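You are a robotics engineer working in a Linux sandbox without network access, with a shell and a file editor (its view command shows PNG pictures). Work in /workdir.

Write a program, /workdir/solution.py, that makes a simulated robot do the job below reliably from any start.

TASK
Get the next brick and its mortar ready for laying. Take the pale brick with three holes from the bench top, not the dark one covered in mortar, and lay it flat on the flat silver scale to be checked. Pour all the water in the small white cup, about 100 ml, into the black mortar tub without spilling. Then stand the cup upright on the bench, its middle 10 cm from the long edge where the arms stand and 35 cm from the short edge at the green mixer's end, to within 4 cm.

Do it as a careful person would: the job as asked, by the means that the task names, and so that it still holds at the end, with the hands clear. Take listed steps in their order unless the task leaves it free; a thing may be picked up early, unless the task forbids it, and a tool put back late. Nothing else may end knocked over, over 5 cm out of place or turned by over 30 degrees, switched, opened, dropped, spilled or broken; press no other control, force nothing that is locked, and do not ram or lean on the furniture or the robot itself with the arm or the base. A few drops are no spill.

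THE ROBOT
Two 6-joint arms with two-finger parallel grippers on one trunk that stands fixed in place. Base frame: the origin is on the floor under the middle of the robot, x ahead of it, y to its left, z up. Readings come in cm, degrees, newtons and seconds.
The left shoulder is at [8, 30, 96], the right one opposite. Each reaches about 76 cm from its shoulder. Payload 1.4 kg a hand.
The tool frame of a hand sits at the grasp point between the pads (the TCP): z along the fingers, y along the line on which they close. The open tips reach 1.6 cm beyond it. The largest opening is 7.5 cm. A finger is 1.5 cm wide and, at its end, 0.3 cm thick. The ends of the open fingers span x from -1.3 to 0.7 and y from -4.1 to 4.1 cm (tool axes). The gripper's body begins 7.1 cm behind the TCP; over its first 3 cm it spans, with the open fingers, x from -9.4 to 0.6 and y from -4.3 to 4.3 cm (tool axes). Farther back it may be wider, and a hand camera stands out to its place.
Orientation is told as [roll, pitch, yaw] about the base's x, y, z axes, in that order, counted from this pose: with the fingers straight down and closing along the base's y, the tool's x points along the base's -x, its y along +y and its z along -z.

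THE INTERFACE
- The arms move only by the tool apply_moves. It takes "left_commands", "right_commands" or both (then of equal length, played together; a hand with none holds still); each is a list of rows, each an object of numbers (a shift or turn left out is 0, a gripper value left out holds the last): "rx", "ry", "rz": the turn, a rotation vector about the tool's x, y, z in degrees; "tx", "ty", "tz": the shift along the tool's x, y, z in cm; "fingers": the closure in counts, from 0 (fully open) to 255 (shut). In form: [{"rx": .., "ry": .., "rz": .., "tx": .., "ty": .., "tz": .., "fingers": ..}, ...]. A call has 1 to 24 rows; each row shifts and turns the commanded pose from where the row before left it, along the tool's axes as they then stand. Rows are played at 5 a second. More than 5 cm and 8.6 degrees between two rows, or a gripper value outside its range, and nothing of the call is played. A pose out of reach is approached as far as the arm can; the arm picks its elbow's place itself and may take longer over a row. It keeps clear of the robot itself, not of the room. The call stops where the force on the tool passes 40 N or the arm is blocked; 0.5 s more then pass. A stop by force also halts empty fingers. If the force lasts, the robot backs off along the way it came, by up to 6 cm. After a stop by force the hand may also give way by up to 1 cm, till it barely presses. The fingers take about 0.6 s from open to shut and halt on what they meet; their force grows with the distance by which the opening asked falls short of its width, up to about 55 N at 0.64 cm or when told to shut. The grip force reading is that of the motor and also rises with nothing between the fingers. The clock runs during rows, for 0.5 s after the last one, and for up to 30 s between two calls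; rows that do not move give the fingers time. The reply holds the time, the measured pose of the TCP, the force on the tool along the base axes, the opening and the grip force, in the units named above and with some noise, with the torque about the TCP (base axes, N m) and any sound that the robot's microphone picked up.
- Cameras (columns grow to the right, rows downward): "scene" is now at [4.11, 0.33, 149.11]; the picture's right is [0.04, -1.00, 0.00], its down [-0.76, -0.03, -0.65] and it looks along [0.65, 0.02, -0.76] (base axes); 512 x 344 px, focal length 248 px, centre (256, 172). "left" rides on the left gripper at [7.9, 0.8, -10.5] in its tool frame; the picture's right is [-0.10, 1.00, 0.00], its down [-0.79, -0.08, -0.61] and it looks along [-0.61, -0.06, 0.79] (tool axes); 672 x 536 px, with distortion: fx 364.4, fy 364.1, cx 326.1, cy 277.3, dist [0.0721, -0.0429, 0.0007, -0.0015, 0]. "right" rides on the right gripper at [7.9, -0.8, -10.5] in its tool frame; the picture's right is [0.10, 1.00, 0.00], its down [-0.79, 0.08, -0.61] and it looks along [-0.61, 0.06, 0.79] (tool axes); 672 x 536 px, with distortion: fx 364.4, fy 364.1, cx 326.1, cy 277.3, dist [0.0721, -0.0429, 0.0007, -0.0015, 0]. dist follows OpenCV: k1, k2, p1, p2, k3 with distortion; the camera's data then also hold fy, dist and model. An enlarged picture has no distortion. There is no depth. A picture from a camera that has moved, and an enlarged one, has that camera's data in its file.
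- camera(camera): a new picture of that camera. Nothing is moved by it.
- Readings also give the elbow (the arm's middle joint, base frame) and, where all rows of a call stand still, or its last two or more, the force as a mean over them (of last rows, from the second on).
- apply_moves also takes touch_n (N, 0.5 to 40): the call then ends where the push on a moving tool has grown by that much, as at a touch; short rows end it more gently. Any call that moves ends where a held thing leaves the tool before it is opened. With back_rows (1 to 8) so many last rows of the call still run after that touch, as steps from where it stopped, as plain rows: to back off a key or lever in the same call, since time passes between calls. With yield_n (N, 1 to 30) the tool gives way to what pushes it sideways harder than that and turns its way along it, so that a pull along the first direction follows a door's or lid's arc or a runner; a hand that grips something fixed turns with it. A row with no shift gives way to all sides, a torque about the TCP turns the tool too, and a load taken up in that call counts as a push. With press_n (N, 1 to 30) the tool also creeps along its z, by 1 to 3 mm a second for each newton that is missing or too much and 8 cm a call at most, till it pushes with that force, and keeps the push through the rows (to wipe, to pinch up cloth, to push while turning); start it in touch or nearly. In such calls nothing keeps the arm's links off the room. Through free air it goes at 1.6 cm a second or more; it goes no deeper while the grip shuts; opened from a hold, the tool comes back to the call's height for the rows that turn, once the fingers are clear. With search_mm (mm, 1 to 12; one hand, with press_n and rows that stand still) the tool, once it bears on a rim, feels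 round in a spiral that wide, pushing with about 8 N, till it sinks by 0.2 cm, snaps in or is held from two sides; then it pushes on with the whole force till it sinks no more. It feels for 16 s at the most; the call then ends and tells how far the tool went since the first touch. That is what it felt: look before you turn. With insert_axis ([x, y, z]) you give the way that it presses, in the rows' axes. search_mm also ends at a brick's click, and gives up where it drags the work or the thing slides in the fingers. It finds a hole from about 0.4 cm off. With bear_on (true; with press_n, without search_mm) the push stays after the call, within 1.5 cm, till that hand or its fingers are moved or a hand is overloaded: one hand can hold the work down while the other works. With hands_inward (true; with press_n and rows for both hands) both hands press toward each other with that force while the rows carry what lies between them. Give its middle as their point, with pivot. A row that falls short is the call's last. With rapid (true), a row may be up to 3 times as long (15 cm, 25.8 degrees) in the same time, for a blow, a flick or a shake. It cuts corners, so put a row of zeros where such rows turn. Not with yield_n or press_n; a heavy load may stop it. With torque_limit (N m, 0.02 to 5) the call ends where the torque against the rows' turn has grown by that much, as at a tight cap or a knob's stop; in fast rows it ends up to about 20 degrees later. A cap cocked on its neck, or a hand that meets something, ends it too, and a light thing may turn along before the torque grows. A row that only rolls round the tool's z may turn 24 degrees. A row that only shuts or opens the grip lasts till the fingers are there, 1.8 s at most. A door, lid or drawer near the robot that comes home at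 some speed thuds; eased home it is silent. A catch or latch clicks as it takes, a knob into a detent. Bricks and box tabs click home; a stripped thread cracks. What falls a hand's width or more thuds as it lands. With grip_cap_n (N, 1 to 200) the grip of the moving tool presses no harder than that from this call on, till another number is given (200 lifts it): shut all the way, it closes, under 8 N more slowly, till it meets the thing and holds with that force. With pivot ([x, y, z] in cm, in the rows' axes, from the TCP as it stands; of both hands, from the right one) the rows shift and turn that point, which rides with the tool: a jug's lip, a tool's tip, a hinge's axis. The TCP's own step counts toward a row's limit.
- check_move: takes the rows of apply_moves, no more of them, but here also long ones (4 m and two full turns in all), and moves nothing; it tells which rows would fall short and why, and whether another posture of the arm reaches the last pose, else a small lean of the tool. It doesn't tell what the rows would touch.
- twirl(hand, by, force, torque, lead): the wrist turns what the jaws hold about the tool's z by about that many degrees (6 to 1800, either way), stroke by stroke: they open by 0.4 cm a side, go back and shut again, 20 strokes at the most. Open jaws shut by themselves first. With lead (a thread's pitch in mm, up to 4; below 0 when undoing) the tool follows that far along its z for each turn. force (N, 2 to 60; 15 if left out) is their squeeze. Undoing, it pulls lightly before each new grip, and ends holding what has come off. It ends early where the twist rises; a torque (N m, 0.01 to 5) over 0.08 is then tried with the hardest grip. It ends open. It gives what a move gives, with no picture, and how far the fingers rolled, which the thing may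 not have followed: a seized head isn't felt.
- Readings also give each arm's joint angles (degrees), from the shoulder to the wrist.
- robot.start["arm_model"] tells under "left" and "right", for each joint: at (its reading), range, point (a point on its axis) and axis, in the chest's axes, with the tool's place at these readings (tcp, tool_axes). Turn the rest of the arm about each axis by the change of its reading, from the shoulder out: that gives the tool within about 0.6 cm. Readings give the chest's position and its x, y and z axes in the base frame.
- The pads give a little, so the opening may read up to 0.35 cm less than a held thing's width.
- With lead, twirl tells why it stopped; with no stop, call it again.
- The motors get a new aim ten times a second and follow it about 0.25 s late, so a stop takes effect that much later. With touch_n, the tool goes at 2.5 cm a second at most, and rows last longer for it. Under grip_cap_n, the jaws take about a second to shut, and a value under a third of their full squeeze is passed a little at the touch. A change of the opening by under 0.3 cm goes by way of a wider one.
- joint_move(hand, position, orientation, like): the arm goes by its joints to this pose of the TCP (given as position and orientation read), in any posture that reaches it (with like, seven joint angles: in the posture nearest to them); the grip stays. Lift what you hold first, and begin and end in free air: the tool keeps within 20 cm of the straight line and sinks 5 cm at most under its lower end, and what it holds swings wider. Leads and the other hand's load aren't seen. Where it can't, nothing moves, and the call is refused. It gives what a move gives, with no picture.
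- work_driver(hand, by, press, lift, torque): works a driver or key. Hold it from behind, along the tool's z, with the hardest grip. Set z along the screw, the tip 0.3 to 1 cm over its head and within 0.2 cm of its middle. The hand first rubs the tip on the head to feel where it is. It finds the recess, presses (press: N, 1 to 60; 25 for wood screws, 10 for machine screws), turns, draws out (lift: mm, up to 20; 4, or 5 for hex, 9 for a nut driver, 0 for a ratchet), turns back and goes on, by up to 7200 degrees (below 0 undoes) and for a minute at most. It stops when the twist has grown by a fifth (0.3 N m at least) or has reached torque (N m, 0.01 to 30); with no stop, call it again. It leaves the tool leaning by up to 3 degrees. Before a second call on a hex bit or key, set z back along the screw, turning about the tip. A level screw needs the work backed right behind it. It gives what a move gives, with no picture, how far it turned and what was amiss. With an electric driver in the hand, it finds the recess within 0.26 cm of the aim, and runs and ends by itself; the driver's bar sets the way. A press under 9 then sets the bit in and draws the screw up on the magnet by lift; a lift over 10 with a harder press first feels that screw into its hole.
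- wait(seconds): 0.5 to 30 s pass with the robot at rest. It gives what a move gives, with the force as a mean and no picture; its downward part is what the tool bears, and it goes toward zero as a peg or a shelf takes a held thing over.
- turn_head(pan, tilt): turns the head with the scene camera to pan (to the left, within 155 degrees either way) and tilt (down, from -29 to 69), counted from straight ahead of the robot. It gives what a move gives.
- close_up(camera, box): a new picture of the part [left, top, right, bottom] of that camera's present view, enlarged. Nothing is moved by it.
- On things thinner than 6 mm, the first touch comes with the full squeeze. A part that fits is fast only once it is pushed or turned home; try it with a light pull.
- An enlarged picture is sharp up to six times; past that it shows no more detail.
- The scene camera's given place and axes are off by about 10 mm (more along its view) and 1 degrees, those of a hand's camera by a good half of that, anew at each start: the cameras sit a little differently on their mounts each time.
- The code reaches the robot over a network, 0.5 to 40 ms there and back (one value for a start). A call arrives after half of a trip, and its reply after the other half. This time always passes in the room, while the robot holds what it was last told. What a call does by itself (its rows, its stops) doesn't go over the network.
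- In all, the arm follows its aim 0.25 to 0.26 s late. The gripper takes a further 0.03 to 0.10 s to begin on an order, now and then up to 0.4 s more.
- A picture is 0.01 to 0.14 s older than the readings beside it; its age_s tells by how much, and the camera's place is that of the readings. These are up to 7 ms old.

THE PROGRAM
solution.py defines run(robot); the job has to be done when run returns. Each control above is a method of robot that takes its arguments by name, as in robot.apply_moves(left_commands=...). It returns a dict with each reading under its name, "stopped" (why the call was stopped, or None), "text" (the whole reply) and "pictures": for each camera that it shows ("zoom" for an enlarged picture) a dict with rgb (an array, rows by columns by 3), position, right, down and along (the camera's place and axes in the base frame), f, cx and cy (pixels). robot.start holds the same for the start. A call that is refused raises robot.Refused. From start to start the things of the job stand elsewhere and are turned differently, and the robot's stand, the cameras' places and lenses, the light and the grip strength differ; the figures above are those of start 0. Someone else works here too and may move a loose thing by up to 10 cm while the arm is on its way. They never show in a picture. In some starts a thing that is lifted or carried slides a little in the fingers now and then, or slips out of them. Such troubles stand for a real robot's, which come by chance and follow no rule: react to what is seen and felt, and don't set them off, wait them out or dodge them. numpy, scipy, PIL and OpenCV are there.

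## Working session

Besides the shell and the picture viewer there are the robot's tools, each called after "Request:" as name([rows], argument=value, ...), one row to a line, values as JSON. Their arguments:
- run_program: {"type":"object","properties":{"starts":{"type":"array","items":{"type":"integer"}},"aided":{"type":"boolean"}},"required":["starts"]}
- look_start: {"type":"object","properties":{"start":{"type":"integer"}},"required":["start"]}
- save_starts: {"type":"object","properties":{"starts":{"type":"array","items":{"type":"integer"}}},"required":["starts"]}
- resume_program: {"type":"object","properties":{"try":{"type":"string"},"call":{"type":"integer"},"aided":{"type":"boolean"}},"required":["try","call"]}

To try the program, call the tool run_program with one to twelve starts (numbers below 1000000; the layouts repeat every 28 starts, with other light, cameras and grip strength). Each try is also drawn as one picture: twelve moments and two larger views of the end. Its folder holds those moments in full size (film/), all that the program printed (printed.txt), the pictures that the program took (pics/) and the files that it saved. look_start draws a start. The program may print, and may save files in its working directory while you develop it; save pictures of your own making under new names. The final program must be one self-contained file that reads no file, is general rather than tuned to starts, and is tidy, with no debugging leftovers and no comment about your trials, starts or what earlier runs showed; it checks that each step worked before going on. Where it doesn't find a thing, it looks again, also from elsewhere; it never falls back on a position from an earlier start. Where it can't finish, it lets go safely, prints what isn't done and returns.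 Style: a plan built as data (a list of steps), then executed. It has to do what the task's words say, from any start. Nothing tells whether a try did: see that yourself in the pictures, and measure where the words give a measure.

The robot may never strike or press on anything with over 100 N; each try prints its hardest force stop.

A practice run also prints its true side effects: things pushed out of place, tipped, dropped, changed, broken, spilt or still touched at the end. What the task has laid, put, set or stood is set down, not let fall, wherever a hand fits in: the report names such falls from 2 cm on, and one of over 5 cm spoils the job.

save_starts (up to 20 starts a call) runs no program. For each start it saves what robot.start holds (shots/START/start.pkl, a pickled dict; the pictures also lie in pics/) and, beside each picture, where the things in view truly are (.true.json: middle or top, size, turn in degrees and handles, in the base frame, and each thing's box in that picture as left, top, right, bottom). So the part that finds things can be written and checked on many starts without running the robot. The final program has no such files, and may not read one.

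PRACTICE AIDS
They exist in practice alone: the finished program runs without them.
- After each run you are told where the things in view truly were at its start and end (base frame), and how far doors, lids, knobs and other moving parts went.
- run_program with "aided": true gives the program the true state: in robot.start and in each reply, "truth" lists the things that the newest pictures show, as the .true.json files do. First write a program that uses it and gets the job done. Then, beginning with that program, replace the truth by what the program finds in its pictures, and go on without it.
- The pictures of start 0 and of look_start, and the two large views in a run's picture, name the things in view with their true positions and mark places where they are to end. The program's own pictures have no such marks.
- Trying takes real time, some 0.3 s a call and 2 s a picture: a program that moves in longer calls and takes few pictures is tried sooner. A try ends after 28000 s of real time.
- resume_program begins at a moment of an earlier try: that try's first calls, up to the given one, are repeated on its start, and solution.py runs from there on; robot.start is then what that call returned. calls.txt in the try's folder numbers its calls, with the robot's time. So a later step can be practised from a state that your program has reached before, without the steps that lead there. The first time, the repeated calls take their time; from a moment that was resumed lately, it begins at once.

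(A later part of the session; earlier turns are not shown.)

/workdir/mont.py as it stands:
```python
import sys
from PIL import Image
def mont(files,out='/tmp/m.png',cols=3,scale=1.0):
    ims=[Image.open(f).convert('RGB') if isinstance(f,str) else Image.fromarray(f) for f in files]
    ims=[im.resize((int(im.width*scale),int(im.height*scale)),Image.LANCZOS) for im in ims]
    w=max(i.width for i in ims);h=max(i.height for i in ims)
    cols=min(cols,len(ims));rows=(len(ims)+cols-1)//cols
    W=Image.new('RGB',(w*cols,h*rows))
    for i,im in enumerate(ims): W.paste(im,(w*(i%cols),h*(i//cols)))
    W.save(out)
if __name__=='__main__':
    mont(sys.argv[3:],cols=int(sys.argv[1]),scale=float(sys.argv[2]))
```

View /tmp/ends58.png

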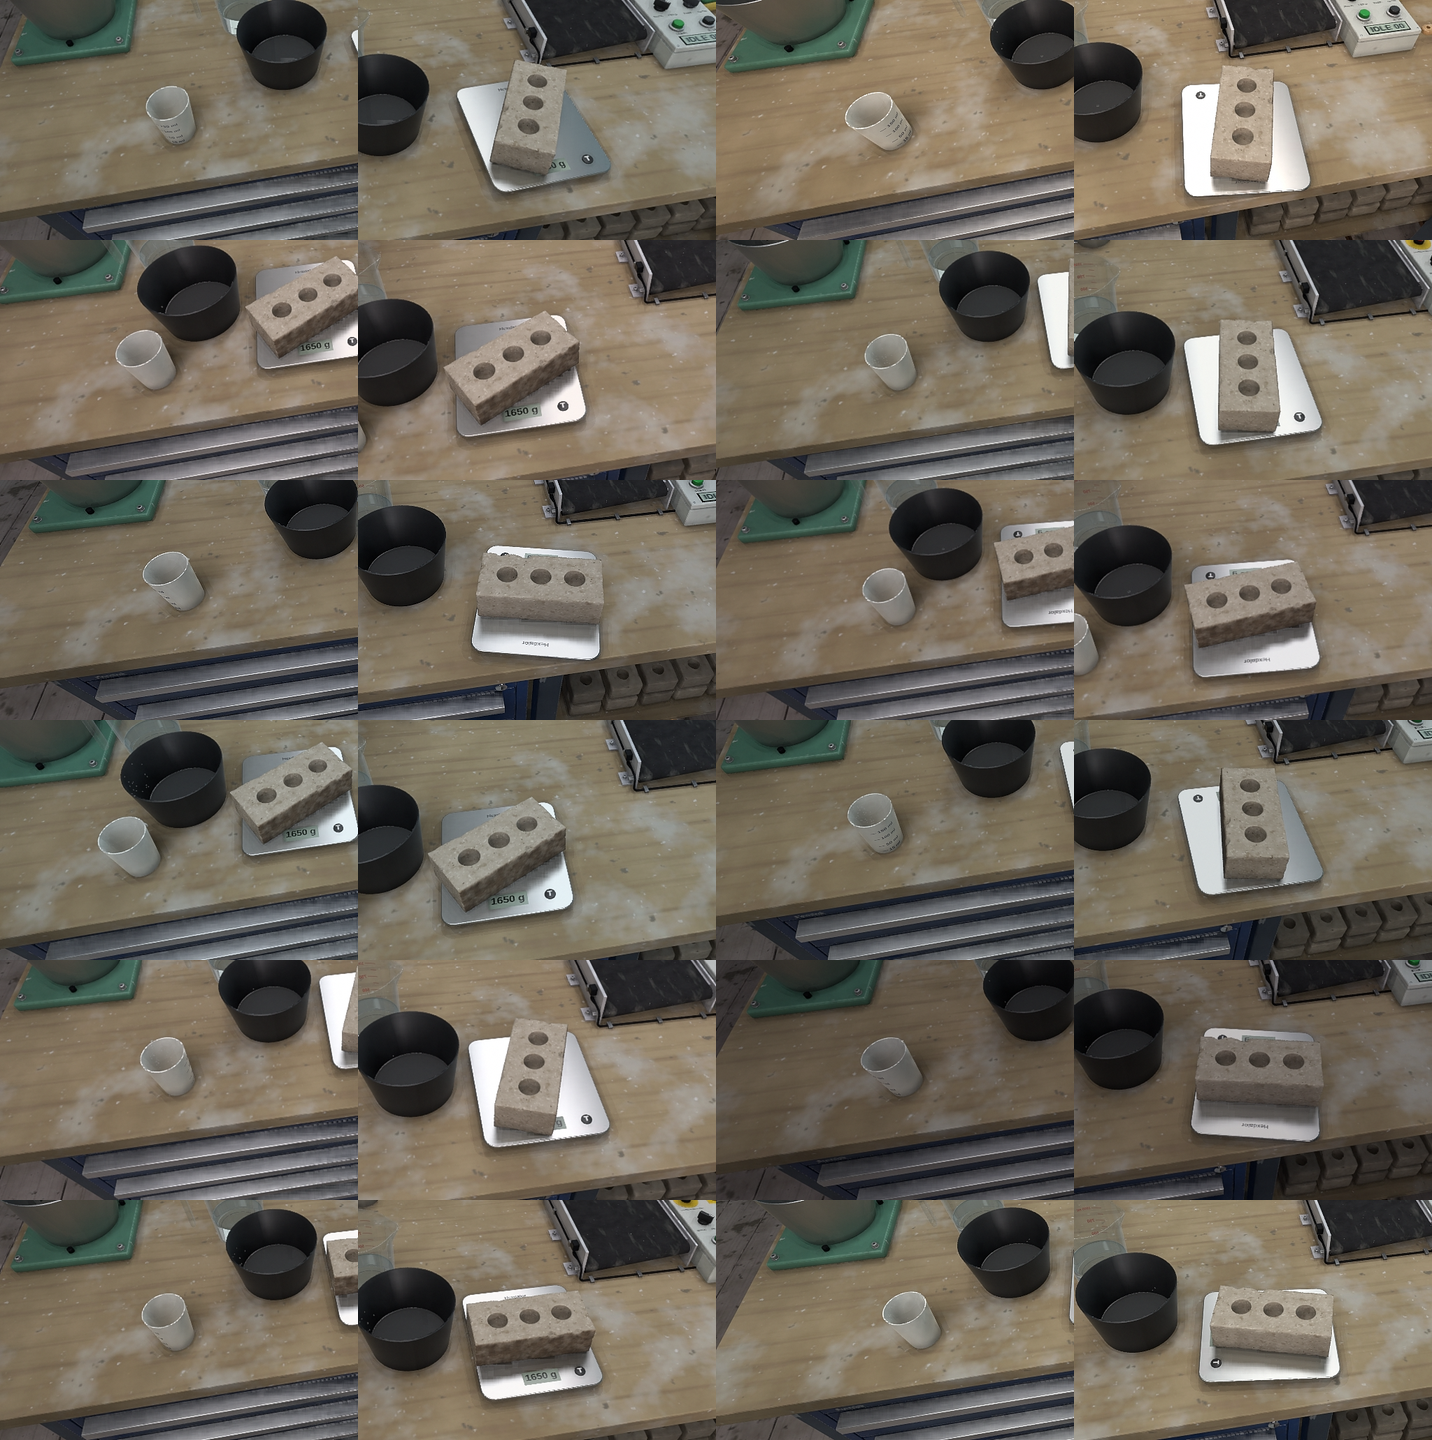

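View /tmp/wet58.png

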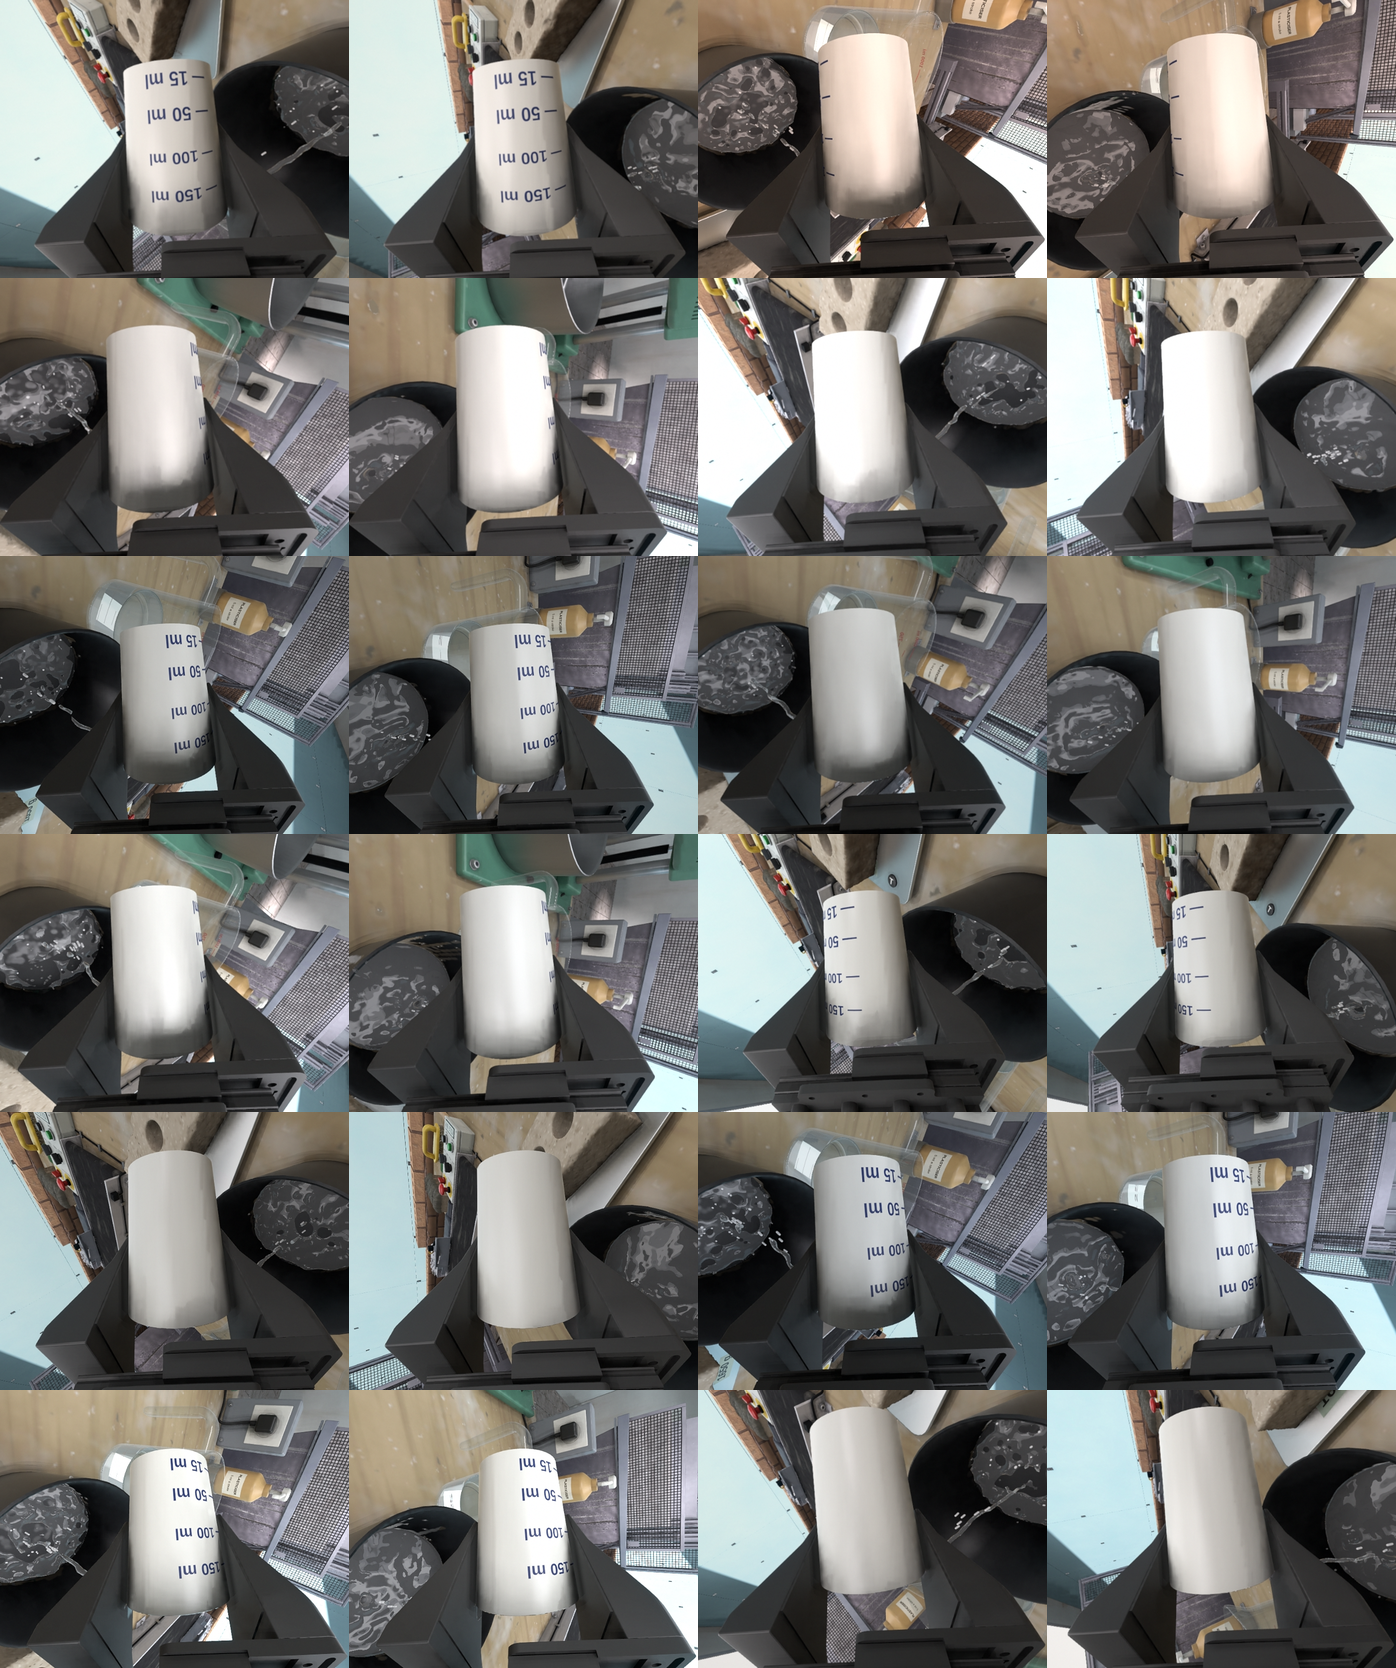

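```bash
cd /workdir && ls runs/056_start569/pics/*.png | xargs -n1 basename | sed -n 15,42p | tr '\n' ' '; echo; for d in runs/056_* runs/057_* runs/058_*; do n=$(grep -vc 'All done' $d/printed.txt); [ $n -gt 0 ] && { echo $d; grep -v 'All done' $d/printed.txt | cut -c1-130; }; done; md5sum solution.py runs/05[678]_*/solution.py | cut -c1-32 | sort | uniq -c; grep -nE "open\(|truth|pickle|json|imwrite|\.save\(" solution.py; grep -n "GRIP\b.*=\|def aloft" -A3 solution.py | head -50
P=runs/058_start; python3 mont.py 3 0.9 ${P}250010/pics/{050_zoom,060_zoom}.png ${P}477119/pics/055_zoom.png runs/057_start573/pics/{055_zoom,068_zoom,088_zoom}.png
```

```text
029_zoom.png 031_zoom.png 032_zoom.png 035_right.png 038_right.png 044_zoom.png 045_zoom.png 048_right.png 050_right.png 055_right.png 058_right.png 060_right.png 063_right.png 064_zoom.png 065_zoom.png 067_right.png 070_right.png 080_zoom.png 081_zoom.png 084_right.png 087_right.png 089_right.png 094_right.png 096_right.png 099_right.png 100_zoom.png 101_zoom.png 103_right.png 
runs/056_start567
lay the pale brick flat on the scale: the brick is no longer before the hand
runs/056_start569
lay the pale brick flat on the scale: the brick is no longer before the hand
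lay the pale brick flat on the scale: the right arm stopped: stopped in row 7 (right hand): the held thing left the tool; the comm
runs/056_start571
lay the pale brick flat on the scale: the brick is not where the hand expects it
runs/057_start573
lay the pale brick flat on the scale: the right arm stopped: stopped in row 15 (right hand): the held thing left the tool; the com
lay the pale brick flat on the scale: the brick is no longer before the hand
lay the pale brick flat on the scale: the brick is not in the hand
runs/057_start575
lay the pale brick flat on the scale: the brick is no longer before the hand
stand the cup upright at its place: the cup is not where the hand expects it
runs/057_start577
lay the pale brick flat on the scale: the brick is no longer before the hand
runs/057_start578
pour the cup's water into the mortar tub: the cup has slid too far in the fingers
runs/058_start250010
lay the pale brick flat on the scale: the right arm stopped: stopped in row 7 (right hand): the held thing left the tool; the comm
runs/058_start333333
pour the cup's water into the mortar tub: the cup is not where the hand expects it
runs/058_start477119
lay the pale brick flat on the scale: the right arm stopped: stopped in row 13 (right hand): the held thing left the tool; the com
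runs/058_start586
pour the cup's water into the mortar tub: the cup has slid too far in the fingers
runs/058_start777770
lay the pale brick flat on the scale: the brick is no longer before the hand
     37 4d241b0ba4b68606fb2a3409c4f34d16
632:CUP_GRIP = Grip("cup", hand_pose(Z * 5.1, 0, 60), -Z, OPEN, 6.1, 20, 0.0, 13.3, 1.3, 20)
633-# yaw: of the hand on the upright cup; toward: the heading to tip it to; aside: of the tub's middle
634-Pour = namedtuple("Pour", "yaw toward aside")
635-
--
660:def aloft(frame, grip):
661-    """A thing over this place, level and at the height at which it is carried."""
662-    return level_pose((*place(frame)[:2], BENCH_HEIGHT + grip.lift), heading(frame[:, 0]))
663-
```

View /tmp/m.png

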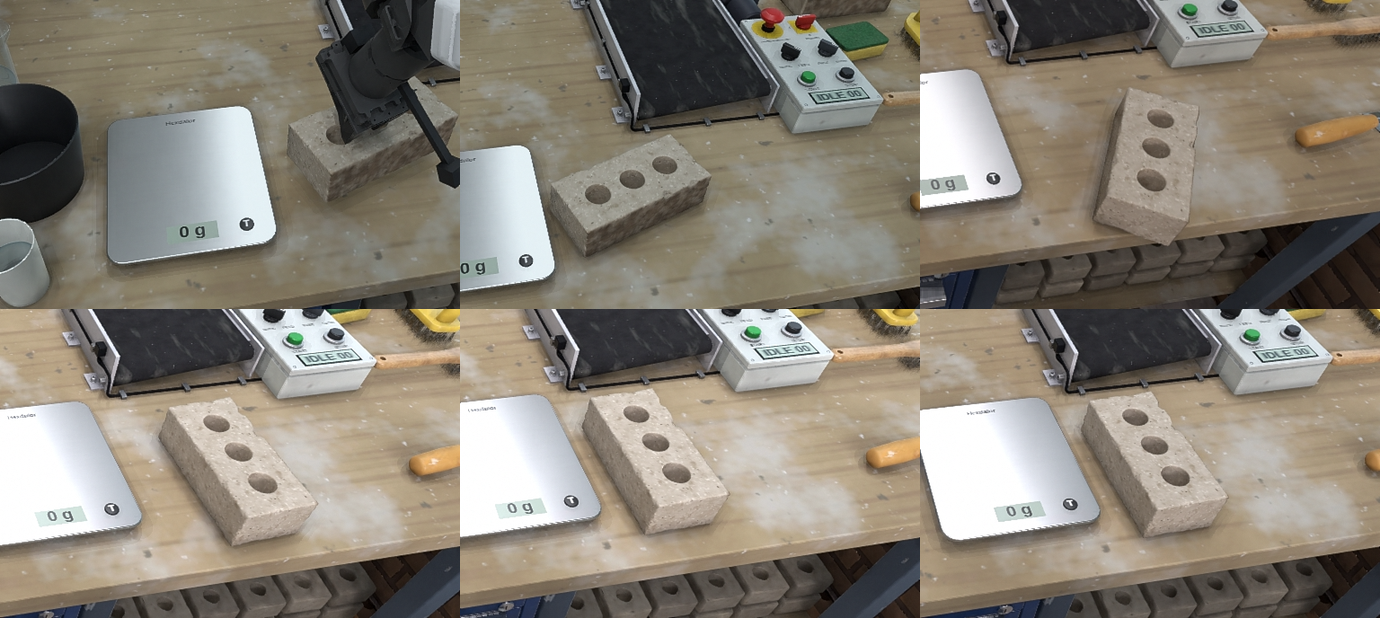

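```bash
cd /workdir && grep -n 'Grip("brick"\|Grip = ' -B3 -A2 solution.py; python3 -m py_compile solution.py && echo compiled
```

```text
627-# weight: that the arm bears; lift: how high over the bench the thing is carried;
628-# slack: how far it may sink in the fingers before it is better gripped anew;
629-# give: how far it may be leant back where the arm would not reach otherwise
630:Grip = namedtuple("Grip", "name tool way_out entry width force weight lift slack give")
631-# From the side and above, just over the cup's middle.
632-CUP_GRIP = Grip("cup", hand_pose(Z * 5.1, 0, 60), -Z, OPEN, 6.1, 20, 0.0, 13.3, 1.3, 20)
--
640-    width = HOLE_PITCH - 2 * HOLE_RADIUS if on_web else BRICK[1] / 2 - HOLE_RADIUS
641-    spot = ((lean - 41) / 65, side * (HOLE_RADIUS + width / 2), BRICK[2] - 0.5)
642-    tool = level_pose(Z * 0, 90 * quarter) @ hand_pose(spot, 0, lean)
643:    return Grip("brick", tool, turn(Y * min(lean, 20)) @ -Z, width + 2.2, width, 200, 16.2, 4.7, 1.0, 0)
644-
645-
compiled
```

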